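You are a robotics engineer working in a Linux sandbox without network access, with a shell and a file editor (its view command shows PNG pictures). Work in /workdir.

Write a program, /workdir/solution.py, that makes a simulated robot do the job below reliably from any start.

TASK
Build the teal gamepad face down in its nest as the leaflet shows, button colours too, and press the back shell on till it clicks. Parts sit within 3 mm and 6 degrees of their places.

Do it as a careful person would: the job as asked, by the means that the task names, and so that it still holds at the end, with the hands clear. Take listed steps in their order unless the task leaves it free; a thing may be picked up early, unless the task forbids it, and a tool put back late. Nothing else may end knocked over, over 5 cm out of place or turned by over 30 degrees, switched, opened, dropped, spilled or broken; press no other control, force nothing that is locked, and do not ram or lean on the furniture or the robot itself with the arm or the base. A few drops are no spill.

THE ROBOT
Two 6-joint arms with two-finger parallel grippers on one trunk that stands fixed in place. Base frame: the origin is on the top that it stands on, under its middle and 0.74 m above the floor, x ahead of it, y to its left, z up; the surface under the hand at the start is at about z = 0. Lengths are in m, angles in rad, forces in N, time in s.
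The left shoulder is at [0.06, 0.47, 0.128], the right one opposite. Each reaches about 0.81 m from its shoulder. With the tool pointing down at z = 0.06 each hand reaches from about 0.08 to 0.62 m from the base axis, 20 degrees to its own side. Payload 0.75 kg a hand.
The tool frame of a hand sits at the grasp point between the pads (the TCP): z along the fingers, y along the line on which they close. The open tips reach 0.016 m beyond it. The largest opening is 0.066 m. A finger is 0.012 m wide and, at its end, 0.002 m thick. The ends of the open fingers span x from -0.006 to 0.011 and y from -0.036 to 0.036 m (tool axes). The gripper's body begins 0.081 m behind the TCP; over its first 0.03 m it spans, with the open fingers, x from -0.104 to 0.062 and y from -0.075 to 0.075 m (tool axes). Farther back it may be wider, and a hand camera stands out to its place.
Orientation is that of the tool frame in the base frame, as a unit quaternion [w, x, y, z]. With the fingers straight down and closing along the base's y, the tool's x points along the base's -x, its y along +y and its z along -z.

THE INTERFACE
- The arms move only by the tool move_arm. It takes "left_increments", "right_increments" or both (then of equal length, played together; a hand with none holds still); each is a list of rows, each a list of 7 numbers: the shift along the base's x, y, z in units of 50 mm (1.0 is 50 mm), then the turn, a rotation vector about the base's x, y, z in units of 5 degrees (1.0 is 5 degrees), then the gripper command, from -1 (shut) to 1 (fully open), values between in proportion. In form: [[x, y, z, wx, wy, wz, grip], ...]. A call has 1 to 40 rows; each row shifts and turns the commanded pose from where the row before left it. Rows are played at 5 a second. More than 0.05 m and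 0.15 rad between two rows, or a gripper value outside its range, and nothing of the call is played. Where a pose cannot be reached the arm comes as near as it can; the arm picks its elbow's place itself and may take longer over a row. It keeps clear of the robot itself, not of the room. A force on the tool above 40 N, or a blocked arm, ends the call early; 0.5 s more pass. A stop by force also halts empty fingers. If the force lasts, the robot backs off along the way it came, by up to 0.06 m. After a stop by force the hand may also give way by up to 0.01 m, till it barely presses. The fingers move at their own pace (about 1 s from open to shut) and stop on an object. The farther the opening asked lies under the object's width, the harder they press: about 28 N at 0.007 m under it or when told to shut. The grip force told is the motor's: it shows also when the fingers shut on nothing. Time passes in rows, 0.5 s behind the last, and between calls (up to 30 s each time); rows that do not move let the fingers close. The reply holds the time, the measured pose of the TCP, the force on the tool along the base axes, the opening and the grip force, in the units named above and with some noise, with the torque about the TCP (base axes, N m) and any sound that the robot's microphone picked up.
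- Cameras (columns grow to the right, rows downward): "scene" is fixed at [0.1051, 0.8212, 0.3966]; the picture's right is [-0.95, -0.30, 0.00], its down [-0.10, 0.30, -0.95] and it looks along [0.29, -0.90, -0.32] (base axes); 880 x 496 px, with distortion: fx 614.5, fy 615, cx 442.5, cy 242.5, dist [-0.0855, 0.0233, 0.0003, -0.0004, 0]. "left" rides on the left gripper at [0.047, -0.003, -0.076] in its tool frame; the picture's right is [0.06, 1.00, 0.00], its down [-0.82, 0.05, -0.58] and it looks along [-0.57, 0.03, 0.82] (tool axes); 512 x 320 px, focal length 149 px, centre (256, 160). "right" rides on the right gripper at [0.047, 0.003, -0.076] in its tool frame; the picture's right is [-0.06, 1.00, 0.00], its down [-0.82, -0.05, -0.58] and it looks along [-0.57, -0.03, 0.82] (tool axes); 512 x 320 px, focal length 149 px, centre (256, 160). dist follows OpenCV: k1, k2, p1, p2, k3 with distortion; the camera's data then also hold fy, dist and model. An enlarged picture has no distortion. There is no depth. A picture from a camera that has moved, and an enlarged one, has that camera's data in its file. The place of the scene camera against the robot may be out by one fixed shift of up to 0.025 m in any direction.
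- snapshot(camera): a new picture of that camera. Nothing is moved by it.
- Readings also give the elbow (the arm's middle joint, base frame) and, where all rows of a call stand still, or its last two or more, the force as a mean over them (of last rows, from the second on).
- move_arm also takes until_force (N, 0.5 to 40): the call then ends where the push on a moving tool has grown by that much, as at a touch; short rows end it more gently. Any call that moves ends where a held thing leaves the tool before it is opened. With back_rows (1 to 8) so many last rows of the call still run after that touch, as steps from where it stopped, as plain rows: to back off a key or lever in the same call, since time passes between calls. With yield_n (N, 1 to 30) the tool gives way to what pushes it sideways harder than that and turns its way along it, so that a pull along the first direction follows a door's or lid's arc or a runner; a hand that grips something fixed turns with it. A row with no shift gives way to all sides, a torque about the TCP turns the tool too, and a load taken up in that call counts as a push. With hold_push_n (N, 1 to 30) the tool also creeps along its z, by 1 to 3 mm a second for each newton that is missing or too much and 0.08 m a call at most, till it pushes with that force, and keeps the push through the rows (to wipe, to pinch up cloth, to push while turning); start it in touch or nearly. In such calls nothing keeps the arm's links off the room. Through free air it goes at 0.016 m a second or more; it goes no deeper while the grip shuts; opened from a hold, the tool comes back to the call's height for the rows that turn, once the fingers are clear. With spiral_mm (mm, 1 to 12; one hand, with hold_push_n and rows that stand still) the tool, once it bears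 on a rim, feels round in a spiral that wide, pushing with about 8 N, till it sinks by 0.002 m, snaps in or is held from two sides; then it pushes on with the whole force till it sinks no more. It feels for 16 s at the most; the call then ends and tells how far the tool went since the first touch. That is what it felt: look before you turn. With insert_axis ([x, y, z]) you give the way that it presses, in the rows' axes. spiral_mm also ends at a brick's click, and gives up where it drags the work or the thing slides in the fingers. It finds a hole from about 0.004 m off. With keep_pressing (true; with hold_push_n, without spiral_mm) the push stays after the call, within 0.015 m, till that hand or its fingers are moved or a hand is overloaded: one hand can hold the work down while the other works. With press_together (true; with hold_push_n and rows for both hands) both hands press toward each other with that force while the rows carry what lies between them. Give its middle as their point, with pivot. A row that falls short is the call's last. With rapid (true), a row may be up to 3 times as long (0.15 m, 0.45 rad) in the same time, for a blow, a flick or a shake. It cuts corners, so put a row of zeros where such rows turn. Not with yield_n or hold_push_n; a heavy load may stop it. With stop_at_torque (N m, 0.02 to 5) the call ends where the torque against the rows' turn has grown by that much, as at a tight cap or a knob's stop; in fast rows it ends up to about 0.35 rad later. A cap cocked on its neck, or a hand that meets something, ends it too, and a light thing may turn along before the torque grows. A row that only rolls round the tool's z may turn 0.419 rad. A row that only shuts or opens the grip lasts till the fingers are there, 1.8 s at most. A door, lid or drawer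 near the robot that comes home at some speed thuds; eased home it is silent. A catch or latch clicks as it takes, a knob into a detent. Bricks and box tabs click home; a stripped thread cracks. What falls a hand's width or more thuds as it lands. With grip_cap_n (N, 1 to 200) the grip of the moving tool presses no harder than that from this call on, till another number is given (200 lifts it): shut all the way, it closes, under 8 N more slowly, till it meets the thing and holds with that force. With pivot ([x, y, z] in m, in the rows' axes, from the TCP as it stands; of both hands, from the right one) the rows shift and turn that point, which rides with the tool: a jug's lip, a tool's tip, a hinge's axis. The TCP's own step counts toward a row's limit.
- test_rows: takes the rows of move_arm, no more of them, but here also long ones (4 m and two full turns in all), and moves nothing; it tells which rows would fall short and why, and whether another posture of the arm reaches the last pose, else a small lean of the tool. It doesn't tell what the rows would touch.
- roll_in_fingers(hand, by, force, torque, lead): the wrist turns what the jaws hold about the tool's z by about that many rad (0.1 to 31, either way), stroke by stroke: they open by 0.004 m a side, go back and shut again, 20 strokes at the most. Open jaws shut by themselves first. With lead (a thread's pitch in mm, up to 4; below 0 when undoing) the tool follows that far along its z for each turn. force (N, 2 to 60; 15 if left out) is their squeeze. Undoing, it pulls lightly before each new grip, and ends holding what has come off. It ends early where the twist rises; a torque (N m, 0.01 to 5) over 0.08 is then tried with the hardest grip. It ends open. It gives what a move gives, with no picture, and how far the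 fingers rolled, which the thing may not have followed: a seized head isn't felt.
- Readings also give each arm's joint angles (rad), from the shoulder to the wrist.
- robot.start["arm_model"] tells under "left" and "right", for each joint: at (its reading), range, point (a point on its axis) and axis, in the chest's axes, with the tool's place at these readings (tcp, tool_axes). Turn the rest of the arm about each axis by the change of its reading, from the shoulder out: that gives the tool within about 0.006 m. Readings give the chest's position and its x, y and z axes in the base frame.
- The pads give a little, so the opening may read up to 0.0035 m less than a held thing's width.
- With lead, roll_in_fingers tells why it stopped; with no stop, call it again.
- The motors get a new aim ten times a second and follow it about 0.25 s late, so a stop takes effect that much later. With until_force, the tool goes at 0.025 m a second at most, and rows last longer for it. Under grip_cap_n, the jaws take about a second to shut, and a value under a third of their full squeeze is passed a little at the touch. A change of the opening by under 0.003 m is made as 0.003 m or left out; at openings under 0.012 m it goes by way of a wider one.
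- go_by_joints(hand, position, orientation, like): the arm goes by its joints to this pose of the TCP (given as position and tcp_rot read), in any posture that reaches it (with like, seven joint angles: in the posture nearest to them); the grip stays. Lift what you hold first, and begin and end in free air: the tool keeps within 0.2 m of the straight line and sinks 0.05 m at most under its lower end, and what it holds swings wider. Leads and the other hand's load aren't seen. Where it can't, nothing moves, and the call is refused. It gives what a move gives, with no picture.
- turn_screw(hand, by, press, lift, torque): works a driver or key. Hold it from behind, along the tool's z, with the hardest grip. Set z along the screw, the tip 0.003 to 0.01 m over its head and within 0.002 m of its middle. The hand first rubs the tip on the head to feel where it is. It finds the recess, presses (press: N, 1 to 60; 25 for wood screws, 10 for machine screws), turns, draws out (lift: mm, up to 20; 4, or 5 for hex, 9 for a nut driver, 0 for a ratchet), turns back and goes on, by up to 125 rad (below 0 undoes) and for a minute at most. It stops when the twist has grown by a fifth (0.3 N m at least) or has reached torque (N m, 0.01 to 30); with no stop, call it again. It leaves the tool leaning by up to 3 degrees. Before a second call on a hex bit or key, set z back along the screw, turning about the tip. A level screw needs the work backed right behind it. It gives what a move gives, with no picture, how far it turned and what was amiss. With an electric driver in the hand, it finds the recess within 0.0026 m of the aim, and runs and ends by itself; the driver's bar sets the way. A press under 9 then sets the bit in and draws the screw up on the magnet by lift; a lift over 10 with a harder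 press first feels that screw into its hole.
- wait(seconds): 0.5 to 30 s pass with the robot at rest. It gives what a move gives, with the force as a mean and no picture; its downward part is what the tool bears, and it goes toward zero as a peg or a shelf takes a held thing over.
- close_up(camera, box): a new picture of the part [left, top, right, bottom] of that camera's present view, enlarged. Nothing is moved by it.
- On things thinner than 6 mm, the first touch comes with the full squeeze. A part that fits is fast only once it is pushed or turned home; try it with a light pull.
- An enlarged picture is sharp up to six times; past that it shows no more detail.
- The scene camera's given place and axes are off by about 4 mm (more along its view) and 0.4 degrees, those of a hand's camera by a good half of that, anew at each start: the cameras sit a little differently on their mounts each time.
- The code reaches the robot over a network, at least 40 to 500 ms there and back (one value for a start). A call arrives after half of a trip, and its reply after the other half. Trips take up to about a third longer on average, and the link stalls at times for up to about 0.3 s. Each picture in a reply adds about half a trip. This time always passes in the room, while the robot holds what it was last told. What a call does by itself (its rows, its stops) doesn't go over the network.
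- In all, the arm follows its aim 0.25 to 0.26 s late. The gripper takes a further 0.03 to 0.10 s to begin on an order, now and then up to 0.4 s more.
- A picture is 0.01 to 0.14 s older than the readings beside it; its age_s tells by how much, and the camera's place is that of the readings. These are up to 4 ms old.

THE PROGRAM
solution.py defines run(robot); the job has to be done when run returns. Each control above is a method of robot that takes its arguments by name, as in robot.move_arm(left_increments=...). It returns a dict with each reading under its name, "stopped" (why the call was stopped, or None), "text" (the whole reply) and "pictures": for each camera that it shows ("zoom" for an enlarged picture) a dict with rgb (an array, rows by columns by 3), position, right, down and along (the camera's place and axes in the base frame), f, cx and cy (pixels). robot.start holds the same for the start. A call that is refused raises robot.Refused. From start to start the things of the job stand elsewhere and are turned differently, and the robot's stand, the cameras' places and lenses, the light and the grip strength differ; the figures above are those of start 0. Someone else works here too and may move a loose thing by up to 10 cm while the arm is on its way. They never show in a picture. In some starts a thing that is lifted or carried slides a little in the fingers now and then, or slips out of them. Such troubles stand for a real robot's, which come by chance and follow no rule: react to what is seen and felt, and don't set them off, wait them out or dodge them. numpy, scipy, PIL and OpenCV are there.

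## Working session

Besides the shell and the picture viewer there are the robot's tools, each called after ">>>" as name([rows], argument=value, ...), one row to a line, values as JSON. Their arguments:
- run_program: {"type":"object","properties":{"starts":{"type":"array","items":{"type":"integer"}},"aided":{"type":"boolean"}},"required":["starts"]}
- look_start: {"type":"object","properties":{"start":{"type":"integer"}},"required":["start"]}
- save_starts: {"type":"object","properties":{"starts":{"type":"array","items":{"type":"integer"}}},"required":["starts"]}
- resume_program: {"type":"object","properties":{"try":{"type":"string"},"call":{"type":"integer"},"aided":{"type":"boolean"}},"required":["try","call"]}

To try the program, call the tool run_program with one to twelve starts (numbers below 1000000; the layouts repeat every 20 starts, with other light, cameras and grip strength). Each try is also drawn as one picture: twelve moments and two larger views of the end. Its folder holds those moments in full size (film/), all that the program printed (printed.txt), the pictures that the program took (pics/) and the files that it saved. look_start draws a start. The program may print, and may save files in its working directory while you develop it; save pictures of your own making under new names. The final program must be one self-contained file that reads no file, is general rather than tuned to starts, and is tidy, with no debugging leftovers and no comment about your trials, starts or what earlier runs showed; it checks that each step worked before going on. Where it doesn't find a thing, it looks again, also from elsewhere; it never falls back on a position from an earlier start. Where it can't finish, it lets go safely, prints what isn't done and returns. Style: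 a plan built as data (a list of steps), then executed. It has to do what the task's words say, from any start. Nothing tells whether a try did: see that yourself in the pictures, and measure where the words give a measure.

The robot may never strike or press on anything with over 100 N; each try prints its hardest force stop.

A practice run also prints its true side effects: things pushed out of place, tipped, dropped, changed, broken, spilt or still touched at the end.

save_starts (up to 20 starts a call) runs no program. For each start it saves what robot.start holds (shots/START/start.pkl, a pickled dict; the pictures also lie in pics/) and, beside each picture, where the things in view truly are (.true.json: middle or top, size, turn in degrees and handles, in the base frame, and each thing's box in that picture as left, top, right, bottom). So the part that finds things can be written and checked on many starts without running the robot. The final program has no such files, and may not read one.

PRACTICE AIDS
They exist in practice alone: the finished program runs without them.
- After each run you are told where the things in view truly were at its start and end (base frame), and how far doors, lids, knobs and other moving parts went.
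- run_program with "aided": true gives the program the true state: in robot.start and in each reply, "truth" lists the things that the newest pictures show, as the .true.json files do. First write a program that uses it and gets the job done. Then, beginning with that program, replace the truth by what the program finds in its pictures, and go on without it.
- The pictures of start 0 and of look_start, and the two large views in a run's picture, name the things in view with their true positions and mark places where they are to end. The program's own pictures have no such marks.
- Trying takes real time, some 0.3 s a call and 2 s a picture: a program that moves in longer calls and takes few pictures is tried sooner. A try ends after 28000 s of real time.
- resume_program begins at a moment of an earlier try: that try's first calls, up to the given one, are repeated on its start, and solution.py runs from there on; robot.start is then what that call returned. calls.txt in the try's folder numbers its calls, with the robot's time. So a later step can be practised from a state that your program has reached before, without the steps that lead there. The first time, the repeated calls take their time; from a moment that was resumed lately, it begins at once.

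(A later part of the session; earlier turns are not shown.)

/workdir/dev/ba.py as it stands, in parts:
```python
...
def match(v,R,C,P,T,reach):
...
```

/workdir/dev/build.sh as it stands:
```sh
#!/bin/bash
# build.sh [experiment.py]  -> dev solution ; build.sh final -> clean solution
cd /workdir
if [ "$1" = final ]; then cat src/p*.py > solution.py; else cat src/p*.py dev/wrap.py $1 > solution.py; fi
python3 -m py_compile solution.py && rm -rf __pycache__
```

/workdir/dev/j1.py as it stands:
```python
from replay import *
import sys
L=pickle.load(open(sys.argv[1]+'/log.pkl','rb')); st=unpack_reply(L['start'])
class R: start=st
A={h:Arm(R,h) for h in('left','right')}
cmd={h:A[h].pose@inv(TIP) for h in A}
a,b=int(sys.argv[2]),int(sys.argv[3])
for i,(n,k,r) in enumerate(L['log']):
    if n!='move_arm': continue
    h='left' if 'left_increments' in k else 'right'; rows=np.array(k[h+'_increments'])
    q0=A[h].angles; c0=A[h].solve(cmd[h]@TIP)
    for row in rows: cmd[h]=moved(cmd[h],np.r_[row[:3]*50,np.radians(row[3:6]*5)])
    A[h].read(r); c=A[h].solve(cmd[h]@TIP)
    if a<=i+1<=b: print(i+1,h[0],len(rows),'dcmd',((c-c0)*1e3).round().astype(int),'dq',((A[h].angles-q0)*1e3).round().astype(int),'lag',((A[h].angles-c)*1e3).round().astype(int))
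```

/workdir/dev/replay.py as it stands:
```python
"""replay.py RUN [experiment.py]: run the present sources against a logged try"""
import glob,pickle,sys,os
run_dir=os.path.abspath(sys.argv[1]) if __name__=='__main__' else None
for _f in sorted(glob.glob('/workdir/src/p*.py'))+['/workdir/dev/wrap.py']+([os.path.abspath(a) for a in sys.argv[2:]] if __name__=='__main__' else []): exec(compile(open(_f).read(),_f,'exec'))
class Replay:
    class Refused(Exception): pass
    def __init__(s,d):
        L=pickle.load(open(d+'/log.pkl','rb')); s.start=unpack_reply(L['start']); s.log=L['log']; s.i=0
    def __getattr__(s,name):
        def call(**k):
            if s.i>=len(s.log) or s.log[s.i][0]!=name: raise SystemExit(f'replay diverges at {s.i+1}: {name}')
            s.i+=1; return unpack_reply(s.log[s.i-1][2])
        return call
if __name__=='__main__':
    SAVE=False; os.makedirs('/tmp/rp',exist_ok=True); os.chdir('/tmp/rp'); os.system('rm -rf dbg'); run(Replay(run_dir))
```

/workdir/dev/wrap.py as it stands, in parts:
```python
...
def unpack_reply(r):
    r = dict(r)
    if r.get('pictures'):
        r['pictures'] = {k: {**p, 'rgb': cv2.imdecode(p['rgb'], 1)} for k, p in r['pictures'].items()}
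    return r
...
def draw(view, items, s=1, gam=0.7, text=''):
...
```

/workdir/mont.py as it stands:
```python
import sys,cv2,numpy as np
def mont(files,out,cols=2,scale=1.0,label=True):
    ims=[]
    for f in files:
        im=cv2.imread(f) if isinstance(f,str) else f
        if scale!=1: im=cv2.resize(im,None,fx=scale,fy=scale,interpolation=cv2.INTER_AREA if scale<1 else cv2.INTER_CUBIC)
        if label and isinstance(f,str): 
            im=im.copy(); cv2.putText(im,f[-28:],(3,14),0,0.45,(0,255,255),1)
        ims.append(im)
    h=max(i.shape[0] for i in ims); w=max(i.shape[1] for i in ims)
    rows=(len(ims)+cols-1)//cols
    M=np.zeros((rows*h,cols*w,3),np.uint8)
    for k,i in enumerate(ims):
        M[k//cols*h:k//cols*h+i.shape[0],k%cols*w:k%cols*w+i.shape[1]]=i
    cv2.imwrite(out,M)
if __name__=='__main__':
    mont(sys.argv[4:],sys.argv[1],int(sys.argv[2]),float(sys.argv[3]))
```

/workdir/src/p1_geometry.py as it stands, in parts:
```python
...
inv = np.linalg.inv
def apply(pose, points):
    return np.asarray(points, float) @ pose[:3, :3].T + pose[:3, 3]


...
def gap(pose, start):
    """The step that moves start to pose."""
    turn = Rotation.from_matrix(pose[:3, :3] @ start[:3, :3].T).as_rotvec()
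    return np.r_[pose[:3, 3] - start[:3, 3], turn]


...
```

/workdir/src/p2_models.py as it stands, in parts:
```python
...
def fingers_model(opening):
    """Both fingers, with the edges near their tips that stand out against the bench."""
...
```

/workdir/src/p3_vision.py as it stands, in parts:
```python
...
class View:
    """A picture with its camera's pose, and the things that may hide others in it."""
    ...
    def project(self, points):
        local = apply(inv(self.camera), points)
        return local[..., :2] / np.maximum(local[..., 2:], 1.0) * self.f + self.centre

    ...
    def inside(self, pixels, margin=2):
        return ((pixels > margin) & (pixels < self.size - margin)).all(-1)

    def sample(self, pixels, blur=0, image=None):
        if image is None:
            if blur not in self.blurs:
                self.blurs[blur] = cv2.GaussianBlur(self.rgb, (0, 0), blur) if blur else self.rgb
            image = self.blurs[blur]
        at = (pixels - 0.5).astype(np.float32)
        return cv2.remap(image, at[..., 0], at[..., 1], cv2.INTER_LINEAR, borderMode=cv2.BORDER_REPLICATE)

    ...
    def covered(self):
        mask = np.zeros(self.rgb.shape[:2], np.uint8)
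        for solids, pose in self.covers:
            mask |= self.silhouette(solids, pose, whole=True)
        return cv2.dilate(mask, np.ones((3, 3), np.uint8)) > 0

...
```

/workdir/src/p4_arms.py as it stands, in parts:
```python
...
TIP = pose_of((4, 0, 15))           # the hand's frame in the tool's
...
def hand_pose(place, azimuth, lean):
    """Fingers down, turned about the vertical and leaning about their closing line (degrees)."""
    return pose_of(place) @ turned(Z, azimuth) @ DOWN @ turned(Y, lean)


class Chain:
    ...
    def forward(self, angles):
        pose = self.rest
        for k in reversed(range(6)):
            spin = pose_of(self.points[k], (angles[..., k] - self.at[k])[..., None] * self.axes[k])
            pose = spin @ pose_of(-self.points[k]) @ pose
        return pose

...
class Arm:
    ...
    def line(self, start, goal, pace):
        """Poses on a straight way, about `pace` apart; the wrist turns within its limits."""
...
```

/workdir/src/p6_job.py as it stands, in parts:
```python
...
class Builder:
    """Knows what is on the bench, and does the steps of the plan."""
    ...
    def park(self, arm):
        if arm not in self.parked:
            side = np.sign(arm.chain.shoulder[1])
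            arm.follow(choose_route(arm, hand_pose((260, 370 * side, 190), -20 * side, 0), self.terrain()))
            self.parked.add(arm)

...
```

```bash
cd /workdir/dev; python3 j1.py ../runs/010_start6 9 56 | awk '$3>2' | cut -c1-130; python3 j1.py ../runs/010_start6 93 118 | cut -c1-130
```

```text
11 l 5 dcmd [ 130  125  102   -9 -213 -199] dq [ 128   89  101   -5 -212 -191] lag [ -5 -15   8  10  -1   1]
13 l 13 dcmd [ 133  270 -360 -235  344 1181] dq [ 116  226 -284 -209  283  977] lag [ -22  -58   84   36  -62 -203]
15 l 25 dcmd [ -259   -71    26   479   -90 -2475] dq [ -249    32  -135   450    79 -2454] lag [ -11   45  -77    7  107 -182]
17 l 10 dcmd [  27 -330  697  -21 -773  752] dq [   1 -346  739   57 -786  660] lag [ -37   28  -36   84   93 -273]
19 l 13 dcmd [-628 -644  314 -187  751  469] dq [-665 -652  325 -204  698  474] lag [ -74   21  -24   67   40 -269]
20 r 11 dcmd [ 695  654 -686 -132 -101  618] dq [ 711  626 -644 -145 -127  633] lag [ -4 -21  15   6  -4  -7]
21 r 4 dcmd [40 40 40 40 40 40] dq [41 36 26 35 39 44] lag [ -3 -25   1   1  -5  -2]
22 r 5 dcmd [-80 -80 -80 -80 -80 -80] dq [-77 -34 -76 -70 -65 -80] lag [ 0 21  5 11 10 -3]
29 r 5 dcmd [  60  129   98   92 -166 -271] dq [  54   84  101   98 -169 -276] lag [ -8 -27   5  16   4  -9]
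31 r 13 dcmd [ 141  257 -338 -263  334 1188] dq [ 153  263 -317 -291  323 1198] lag [  4 -21  26 -12  -8   2]
33 r 27 dcmd [ -297   -93    15   560   -99 -2694] dq [ -306   -28   -44   588   -43 -2694] lag [ -6  44 -34  17  48   1]
35 r 9 dcmd [  40 -287  609  -66 -660  750] dq [  31 -312  634  -46 -681  710] lag [-14  19  -9  37  27 -39]
37 r 12 dcmd [ -87 -929  677  -90  545   17] dq [-102 -947  657  -97  551   27] lag [-29   1 -29  30  32 -30]
39 r 6 dcmd [-335  391 -194  -22 -162  165] dq [-327  361 -168  -23 -157  158] lag [-21 -28  -3  28  38 -37]
41 r 6 dcmd [-177  341 -375  -16   18  104] dq [-167  344 -363  -17   -5  111] lag [-11 -25   9  27  15 -29]
43 r 6 dcmd [ 247  162 -195   21  -74  -18] dq [ 246  162 -187   15  -77   -4] lag [-11 -25  17  22  12 -15]
45 r 5 dcmd [ 204 -231  205  -12   95  -70] dq [ 198 -190  168   -7  102  -73] lag [-18  16 -20  26  19 -17]
47 r 6 dcmd [ 295 -182  228   58  -34 -247] dq [ 291 -192  227   61  -19 -253] lag [-21   6 -21  29  34 -23]
49 r 6 dcmd [ 106  396 -366  -16  -68  106] dq [ 112  368 -335  -19  -78  103] lag [-14 -21  10  27  24 -25]
51 r 6 dcmd [-267  133 -236   19   84   11] dq [-260  139 -239   19   77   17] lag [ -8 -16   7  27  17 -20]
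53 r 6 dcmd [-179  245 -387  -46  126   92] dq [-181  246 -383  -47  123   93] lag [-10 -14  11  26  13 -18]
55 r 15 dcmd [ 272 -460  530 -534  -59 1442] dq [ 281 -432  512 -556  -71 1447] lag [ -1  14  -8   3   2 -13]
93 r 14 dcmd [-650 -911  572   77  522 -173] dq [-666 -879  536   77  541 -177] lag [-19   6 -26  19  18 -18]
94 l 14 dcmd [ 927  585 -390   98 -381 -394] dq [ 911  455 -270   72 -337 -258] lag [ -90 -110   96   42   84 -132]
96 l 6 dcmd [-189  226 -303  -84   23  216] dq [-188  242 -302  -61   -8  199] lag [ -89  -94   97   64   53 -150]
98 l 6 dcmd [-188  234 -387  -32  156   92] dq [-191  250 -394  -32  146   95] lag [ -91  -78   89   65   43 -146]
100 l 6 dcmd [-164 -322  403   -6  -20   93] dq [-189 -253  317   -1    6   64] lag [-117   -9    3   69   69 -176]
102 l 6 dcmd [ 248 -309  436    2 -118   -8] dq [ 222 -352  459    8 -101  -38] lag [-143  -52   26   76   86 -206]
104 l 6 dcmd [ 332 -149  180   43  -19 -199] dq [ 340 -192  200   28    4 -166] lag [-135  -95   47   60  108 -173]
106 l 6 dcmd [-144 -439  318  -25  133  102] dq [-287 -431  261   13  155  -55] lag [-278  -87  -10   99  130 -330]
108 l 6 dcmd [-284  357 -155  -48 -164  257] dq [-211  378 -135  -53 -205  307] lag [-205  -66   10   94   90 -280]
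110 l 6 dcmd [-287  302 -365   -5   59    1] dq [-240  356 -405  -16   45   61] lag [-159  -13  -30   83   75 -220]
112 l 10 dcmd [ 583   75 -175 -444   54  939] dq [ 619  -13  -45 -425  -52  975] lag [-124 -101  100  102  -31 -184]
115 l 5 dcmd [  49  418 -606  -15  301  -32] dq [  83  364 -506  -50  248   64] lag [ -90 -155  200   67  -85  -88]
118 l 6 dcmd [-157   43  273  344 -263 -261] dq [-165   78  217  337 -213 -306] lag [ -98 -120  144   60  -36 -133]
```

```bash
cd /workdir/dev; python3 - <<'E'
from replay import *
L=pickle.load(open('../runs/010_start6/log.pkl','rb'))['log']
import re
for i,(n,k,r) in enumerate(L):
    lines=[l for l in r['text'].split('\n') if not re.match(r'(left|right)[_ ]|chest|time_s',l)]
    if lines and n=='move_arm': print(i+1,lines)
for i in (13,94,106):
    n,k,r=L[i-1]; print(i,r['time_s']-L[i-2][2]['time_s'] if 'time_s' in L[i-2][2] else r['time_s'],r['left_joint angles'],r['left_position']); print(np.array(k['left_increments'])[[0,1,-4,-3,-2,-1]])
print(L[11][2]['text'])
E
```

```text
13 18.2 [1.337, 0.525, 0.0, 1.145, -0.361, 1.45, 1.447] [0.2455, -0.0059, 0.1415]
[[-0.02 -0.04  0.01  0.1   0.06  1.    0.09]
 [-0.01 -0.05 -0.03  0.03  0.01  0.99  0.09]
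 [-0.02 -0.05 -0.03 -0.11 -0.22  1.02  0.09]
 [-0.02 -0.05 -0.03 -0.14 -0.25  1.02  0.09]
 [-0.02 -0.05 -0.03 -0.16 -0.27  1.02  0.09]
 [ 0.    0.    0.    0.    0.    0.    0.09]]
94 3.1000000000000227 [1.337, 0.012, 0.0, 1.803, 0.014, 1.105, -0.131] [0.1501, 0.0821, 0.1598]
[[-0.22 -0.59 -0.11 -0.28 -0.12 -1.22  0.09]
 [-0.19 -0.57 -0.25  0.1   0.21 -1.19  0.09]
 [-0.25 -0.51 -0.08 -0.13 -0.07 -1.13  0.09]
 [-0.24 -0.5  -0.08 -0.13 -0.07 -1.12  0.09]
 [-0.24 -0.5  -0.08 -0.12 -0.07 -1.11  0.09]
 [ 0.    0.    0.    0.    0.    0.    0.09]]
106 146.3 [1.044, -0.724, 0.0, 2.344, -0.031, 1.306, -0.033] [0.16, 0.3103, 0.1826]
[[ 0.11  0.56  0.02  0.11 -0.06  0.55  0.09]
 [ 0.08  0.52  0.03 -0.04  0.02  0.56  0.09]
 [ 0.08  0.52  0.03 -0.03  0.01  0.57  0.09]
 [ 0.09  0.53  0.03 -0.02  0.    0.59  0.09]
 [ 0.09  0.54  0.03 -0.01 -0.    0.61  0.09]
 [ 0.    0.    0.    0.    0.    0.    0.09]]
2.02 times; it has an f, cx and cy of its own
```

```bash
cd /workdir; cat > solution.py <<'E'
import pickle, numpy as np
def run(robot):
    L=pickle.load(open('/workdir/runs/010_start6/log.pkl','rb'))['log']
    print(robot.start['text'][:200])
    for c in (13,15):
        rows=L[c-1][1]['left_increments']
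        print(c,robot.test_rows(left_increments=rows)['text'][:700])
        for k in range(0,len(rows),4):
            r=robot.move_arm(left_increments=rows[k:k+4]); print(r['time_s'],r['left_position'],r['left_joint angles'])
        r=robot.wait(seconds=1); print(r['time_s'],r['left_position'],r['left_joint angles'])
        print('logged',L[c-1][2]['left_position'],L[c-1][2]['left_joint angles'])
E
```

```text
(no output)
```

>>> resume_program(try="010_start6", call=12)

```text
start 6: the program ran to its end; ended at 33 s after 15 calls; force stops 0; side effects: none; picture: runs/012_start6/film.png
truly, at the start (base frame, m): red pad button middle [0.369, 0.036, 0.013], turned -77.0 degrees; yellow pad button middle [0.316, -0.091, 0.013], turned -153.0 degrees; blue pad button middle [0.419, 0.018, 0.013], turned 178.0 degrees; green pad button middle [0.36, 0.072, 0.013], turned -54.0 degrees; direction cross middle [0.189, 0.091, 0.014], turned -79.0 degrees; contact pad middle [0.255, 0.19, 0.016], turned -90.0 degrees; contact pad middle [0.255, 0.25, 0.016], turned -90.0 degrees; main board middle [0.38, -0.185, 0.022], turned -90.0 degrees; flat battery middle [0.295, -0.215, 0.011], turned -90.0 degrees; upright rumble motor middle [0.443, -0.179, 0.013], turned 29.0 degrees; upright rumble motor middle [0.141, -0.037, 0.011], turned -147.0 degrees; teal back shell middle [0.366, 0.195, 0.015], turned -90.0 degrees; front shell middle [0.278, 0.0, 0.032], turned -90.0 degrees; grey work board middle [0.3, 0.0, 0.022], turned -90.0 degrees; teal gamepad leaflet middle [0.565, 0.0, 0.133], turned -90.0 degrees; blue jack plug middle [0.388, -0.426, 0.006], turned -90.0 degrees
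truly, at the end (base frame, m): red pad button middle [0.369, 0.036, 0.013], turned -77.0 degrees; yellow pad button middle [0.316, -0.091, 0.013], turned -153.0 degrees; green pad button middle [0.36, 0.072, 0.013], turned -54.0 degrees; direction cross middle [0.189, 0.091, 0.014], turned -79.0 degrees; contact pad middle [0.255, 0.19, 0.016], turned -90.0 degrees; contact pad middle [0.255, 0.25, 0.016], turned -90.0 degrees; main board middle [0.38, -0.185, 0.022], turned -90.0 degrees; flat battery middle [0.295, -0.215, 0.011], turned -90.0 degrees; upright rumble motor middle [0.443, -0.179, 0.013], turned 29.0 degrees; upright rumble motor middle [0.141, -0.037, 0.011], turned -147.0 degrees; teal back shell middle [0.366, 0.195, 0.015], turned -90.0 degrees; front shell middle [0.278, 0.0, 0.032], turned -90.0 degrees; grey work board middle [0.3, 0.0, 0.022], turned -90.0 degrees; blue jack plug middle [0.388, -0.426, 0.006], turned -90.0 degrees; yellow patch lead middle [0.278, -0.528, 0.002]; blue patch lead middle [0.253, -0.528, 0.002]
2.02 times; it has an f, cx and cy of its own
13 left hand would fall short: row 11, 12 (row 11: the arm would meet the robot's body; short by 0.003 m and 0.087 rad; no clear posture reaches the last pose from here; it does with the tool turned by [-0.209, 0.14, -0.07] rad about the base axes)
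16.1 [0.2507, 0.0101, 0.15] [1.267, 0.382, 0.0, 1.328, -0.234, 1.276, 0.852]
17.6 [0.2479, -0.0002, 0.1439] [1.312, 0.473, 0.0, 1.215, -0.319, 1.386, 1.25]
18.8 [0.2457, -0.0062, 0.1414] [1.337, 0.525, 0.0, 1.143, -0.363, 1.45, 1.449]
19.6 [0.2457, -0.0064, 0.1415] [1.337, 0.525, 0.0, 1.141, -0.363, 1.45, 1.449]
21.3 [0.2456, -0.0067, 0.1417] [1.337, 0.527, 0.0, 1.141, -0.363, 1.452, 1.449]
logged [0.2455, -0.0059, 0.1415] [1.337, 0.525, 0.0, 1.145, -0.361, 1.45, 1.447]
15 every row is in reach
22.8 [0.2503, -0.0059, 0.1404] [1.292, 0.543, 0.0, 1.1, -0.264, 1.478, 1.033]
24.3 [0.2587, -0.0071, 0.1401] [1.243, 0.559, 0.0, 1.059, -0.175, 1.492, 0.614]
25.7 [0.2654, -0.0055, 0.1511] [1.201, 0.557, 0.0, 1.019, -0.099, 1.525, 0.201]
27.3 [0.2715, -0.0011, 0.1543] [1.159, 0.557, 0.0, 1.007, -0.026, 1.543, -0.206]
28.9 [0.2779, 0.0015, 0.1564] [1.124, 0.557, 0.0, 0.998, 0.03, 1.548, -0.606]
30.3 [0.2837, 0.0026, 0.1568] [1.093, 0.557, 0.0, 1.0, 0.082, 1.541, -1.005]
31.2 [0.2837, 0.0027, 0.1566] [1.093, 0.557, 0.0, 1.0, 0.084, 1.541, -1.005]
32.8 [0.2837, 0.003, 0.1565] [1.093, 0.557, 0.0, 1.002, 0.084, 1.541, -1.005]
logged [0.2847, 0.0029, 0.1541] [1.087, 0.557, 0.0, 1.007, 0.089, 1.532, -1.009]
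```

```bash
cd /workdir; python3 -c "
from mont import mont
import glob
mont([glob.glob('shots/%d/pics/*scene.png'%i)[0] for i in (0,2,6,13)],'v/a.png',2,0.7)"
cat > dev/x3.py <<'E'

def experiment(robot):
    B = Builder(robot); a = B.arms[0]; B.park(B.arms[1]); out = []
    for z in (20, 140):
      for y in (0, 90, 200):
        for az, lean in ((0,0),(0,-25),(-60,-25),(-90,0),(-150,0),(60,0),(-90,-25)):
            path = np.concatenate([a.line(a.pose, hand_pose((330,150,120),az,lean), 70), a.line(hand_pose((330,150,120),az,lean), hand_pose((330,y,z),az,lean), 60)])
            n0 = len(path)
            xs = np.linspace(300, 60, 40-n0); path = np.concatenate([path, [hand_pose((x,y,z),az,lean) for x in xs]])
            tools = np.concatenate([[a.chain.forward(a.aim)], path]) @ inv(TIP)
            rows = [(np.r_[gap(q,p)[:3]/50, np.degrees(gap(q,p)[3:])/5]).tolist()+[1.0] for p,q in zip(tools,tools[1:])]
            r = robot.test_rows(left_increments=rows); t = r['text']
            import re
            m = re.search(r"\(row (\d+): ([^;]*)", t)
            if m:
                k = int(m.group(1))-1; P = path[k]; print(z,y,az,lean,'x',P[0,3].round(),k>=n0,m.group(2)[-16:],'wrist',apply(P,(0,0,-215)).round())
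                out.append((path[k-1],P,m.group(2)))
            else: print(z,y,az,lean,'free')
    print({k:v for k,v in r.items() if k!='text'}, t)
    pickle.dump(out, open('body.pkl','wb'))
E
dev/build.sh dev/x3.py
```

```text
(no output)
```

View /workdir/v/a.png

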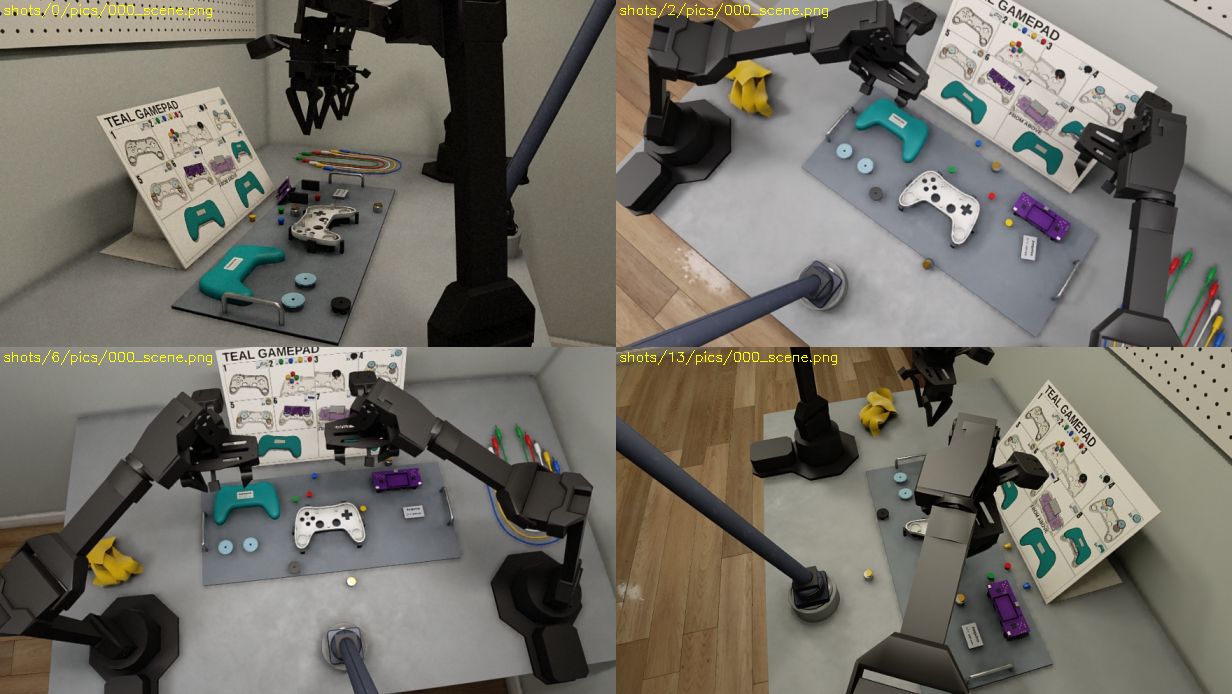

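>>> run_program(starts=[13])

```text
start 13: the program ran to its end; ended at 6 s after 43 calls; force stops 0; side effects: none; picture: runs/013_start13/film.png
truly, at the start (base frame, m): red pad button middle [0.425, -0.034, 0.013], turned 12.0 degrees; yellow pad button middle [0.449, 0.022, 0.006], turned 136.0 degrees; blue pad button middle [0.449, -0.088, 0.006], turned 91.0 degrees; green pad button middle [0.379, -0.048, 0.013], turned 118.0 degrees; direction cross middle [0.185, 0.189, 0.014], turned -19.0 degrees; contact pad middle [0.255, 0.24, 0.016], turned -90.0 degrees; contact pad middle [0.255, 0.3, 0.016], turned -90.0 degrees; main board middle [0.38, -0.135, 0.022], turned -90.0 degrees; flat battery middle [0.295, -0.165, 0.011], turned -90.0 degrees; upright rumble motor middle [0.295, -0.085, 0.017], turned -90.0 degrees; upright rumble motor middle [0.12, 0.029, 0.011], turned -102.0 degrees; teal back shell middle [0.366, 0.245, 0.015], turned -90.0 degrees; front shell middle [0.278, 0.05, 0.032], turned -90.0 degrees; grey work board middle [0.3, 0.05, 0.022], turned -90.0 degrees; teal gamepad leaflet middle [0.567, 0.071, 0.133], turned -89.0 degrees; blue jack plug middle [0.388, -0.376, 0.006], turned -90.0 degrees
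truly, at the end (base frame, m): red pad button middle [0.425, -0.034, 0.013], turned 12.0 degrees; yellow pad button middle [0.449, 0.022, 0.006], turned 136.0 degrees; blue pad button middle [0.449, -0.088, 0.006], turned 91.0 degrees; green pad button middle [0.379, -0.048, 0.013], turned 118.0 degrees; direction cross middle [0.185, 0.189, 0.014], turned -19.0 degrees; contact pad middle [0.255, 0.24, 0.016], turned -90.0 degrees; contact pad middle [0.255, 0.3, 0.016], turned -90.0 degrees; main board middle [0.38, -0.135, 0.022], turned -90.0 degrees; flat battery middle [0.295, -0.165, 0.011], turned -90.0 degrees; upright rumble motor middle [0.295, -0.085, 0.017], turned -90.0 degrees; upright rumble motor middle [0.12, 0.029, 0.011], turned -102.0 degrees; teal back shell middle [0.366, 0.245, 0.015], turned -90.0 degrees; blue patch lead middle [0.253, -0.478, 0.002]; yellow patch lead middle [0.278, -0.478, 0.002]; white patch lead middle [0.304, -0.478, 0.002]; blue jack plug middle [0.388, -0.376, 0.006], turned -90.0 degrees
. 235.]
20 90 -90 -25 x 118.0 True the robot's body wrist [118. 181. 215.]
20 200 0 0 x 116.0 True the robot's body wrist [116. 200. 235.]
20 200 0 -25 x 205.0 True the robot's body wrist [115. 200. 215.]
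20 200 -60 -25 x 142.0 True the robot's body wrist [ 97. 279. 215.]
20 200 -90 0 x 116.0 True the robot's body wrist [116. 200. 235.]
20 200 -150 0 x 115.0 True the robot's body wrist [115. 200. 235.]
20 200 60 0 x 120.0 True the robot's body wrist [120. 200. 235.]
20 200 -90 -25 x 93.0 True the robot's body wrist [ 93. 291. 215.]
140 0 0 0 x 162.0 True the robot's body wrist [162.   0. 355.]
140 0 0 -25 x 255.0 True the robot's body wrist [164.   0. 335.]
140 0 -60 -25 x 192.0 True the robot's body wrist [146.  79. 335.]
140 0 -90 0 x 159.0 True the robot's body wrist [159.   0. 355.]
140 0 -150 0 x 166.0 True the robot's body wrist [166.   0. 355.]
140 0 60 0 x 168.0 True the robot's body wrist [168.  -0. 355.]
140 0 -90 -25 x 146.0 True the robot's body wrist [146.  91. 335.]
140 90 0 0 x 145.0 True the robot's body wrist [145.  90. 355.]
140 90 0 -25 x 235.0 True the robot's body wrist [144.  90. 335.]
140 90 -60 -25 x 165.0 True the robot's body wrist [120. 169. 335.]
140 90 -90 0 x 140.0 True the robot's body wrist [140.  90. 355.]
140 90 -150 0 x 143.0 True the robot's body wrist [143.  90. 355.]
140 90 60 0 x 142.0 True the robot's body wrist [142.  90. 355.]
140 90 -90 -25 x 118.0 True the robot's body wrist [118. 181. 335.]
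140 200 0 0 x 115.0 True the robot's body wrist [115. 200. 355.]
140 200 0 -25 x 208.0 True the robot's body wrist [117. 200. 335.]
140 200 -60 -25 x 140.0 True the robot's body wrist [ 95. 279. 335.]
140 200 -90 0 x 114.0 True the robot's body wrist [114. 200. 355.]
140 200 -150 0 x 122.0 True the robot's body wrist [122. 200. 355.]
140 200 60 0 x 118.0 True the robot's body wrist [118. 200. 355.]
140 200 -90 -25 x 92.0 True the robot's body wrist [ 92. 291. 335.]
{'stopped': None, 'left hand would fall short': "row 36, 37, 38, 39, 40 (row 36: the arm would meet the robot's body; short by 0.009 m and 0.0 rad; no clear posture reaches the last pose from here; it does with the tool turned by [0.0, 0.244, -0.105] rad about the base axes)", 'pictures': {}} left hand would fall short: row 36, 37, 38, 39, 40 (row 36: the arm would meet the robot's body; short by 0.009 m and 0.0 rad; no clear posture reaches the last pose from here; it does with the tool turned by [0.0, 0.244, -0.105] rad about the base axes)
[43 3s] real 29 cpu 1
```

```bash
cd /workdir/dev; cat > lv.py <<'E'
from replay import *
sys.path.insert(0,'/workdir')
from mont import mont
def load_views(run):
    L=pickle.load(open(run+'/log.pkl','rb'))['log']; K=pickle.load(open(run+'/keep.pkl','rb')); out=[]
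    for tag,c,cam,hand,op,side in K['keep']:
        v=View(unpack_reply(L[c-1][2])['pictures']['zoom'],cam,np.ones(3),[(fingers_model(round(op)).solids,hand)]); v.tag=tag; v.n=c; out.append(v)
    return out,K['shell']
E
python3 - <<'E'
from lv import *
V,S=load_views('../runs/010_start6')
mont([draw(v,[],text=f'{i} {v.n}') for i,v in enumerate(V) if v.tag=='survey'],'../v/a.png',6,0.55)
Lf=[v for v in V if v.tag=='leaflet']
# rectify on candidate planes
def rect(v,foot,lean):
    u,w=np.meshgrid(np.arange(240,-240,-.75),np.arange(340,-20,-.75))
    P=np.stack([foot+w*np.sin(np.radians(lean)),u,w*np.cos(np.radians(lean))],-1)
    px=v.project(P); return v.sample(px),v.inside(px)&(v.sample(px,image=v.covered().astype(np.float32))==0)
best=[]
for foot in np.arange(460,480,2):
  for lean in np.arange(28,42,1.):
    R=[rect(v,foot,lean) for v in Lf[1::2]]; G=[cv2.GaussianBlur(r[0].mean(2),(0,0),1.5)-cv2.GaussianBlur(r[0].mean(2),(0,0),8) for r in R]; s=0
    for i in range(4):
      for j in range(i):
        m=R[i][1]&R[j][1]; m[:40]=0;m[:,:50]=0;m[:,-50:]=0; s+=np.corrcoef(G[i][m],G[j][m])[0,1]
    best.append((round(s,2),foot,lean))
best.sort(reverse=True); print(best[:4])
mont([rect(v,*best[0][1:])[0][...,::-1].astype(np.uint8) for v in Lf[1::4]],'../v/b.png',2,1.2)
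E
```

```text
[(np.float64(4.69), np.int64(468), np.float64(29.0)), (np.float64(4.62), np.int64(466), np.float64(29.0)), (np.float64(4.59), np.int64(470), np.float64(28.0)), (np.float64(4.59), np.int64(466), np.float64(30.0))]
```

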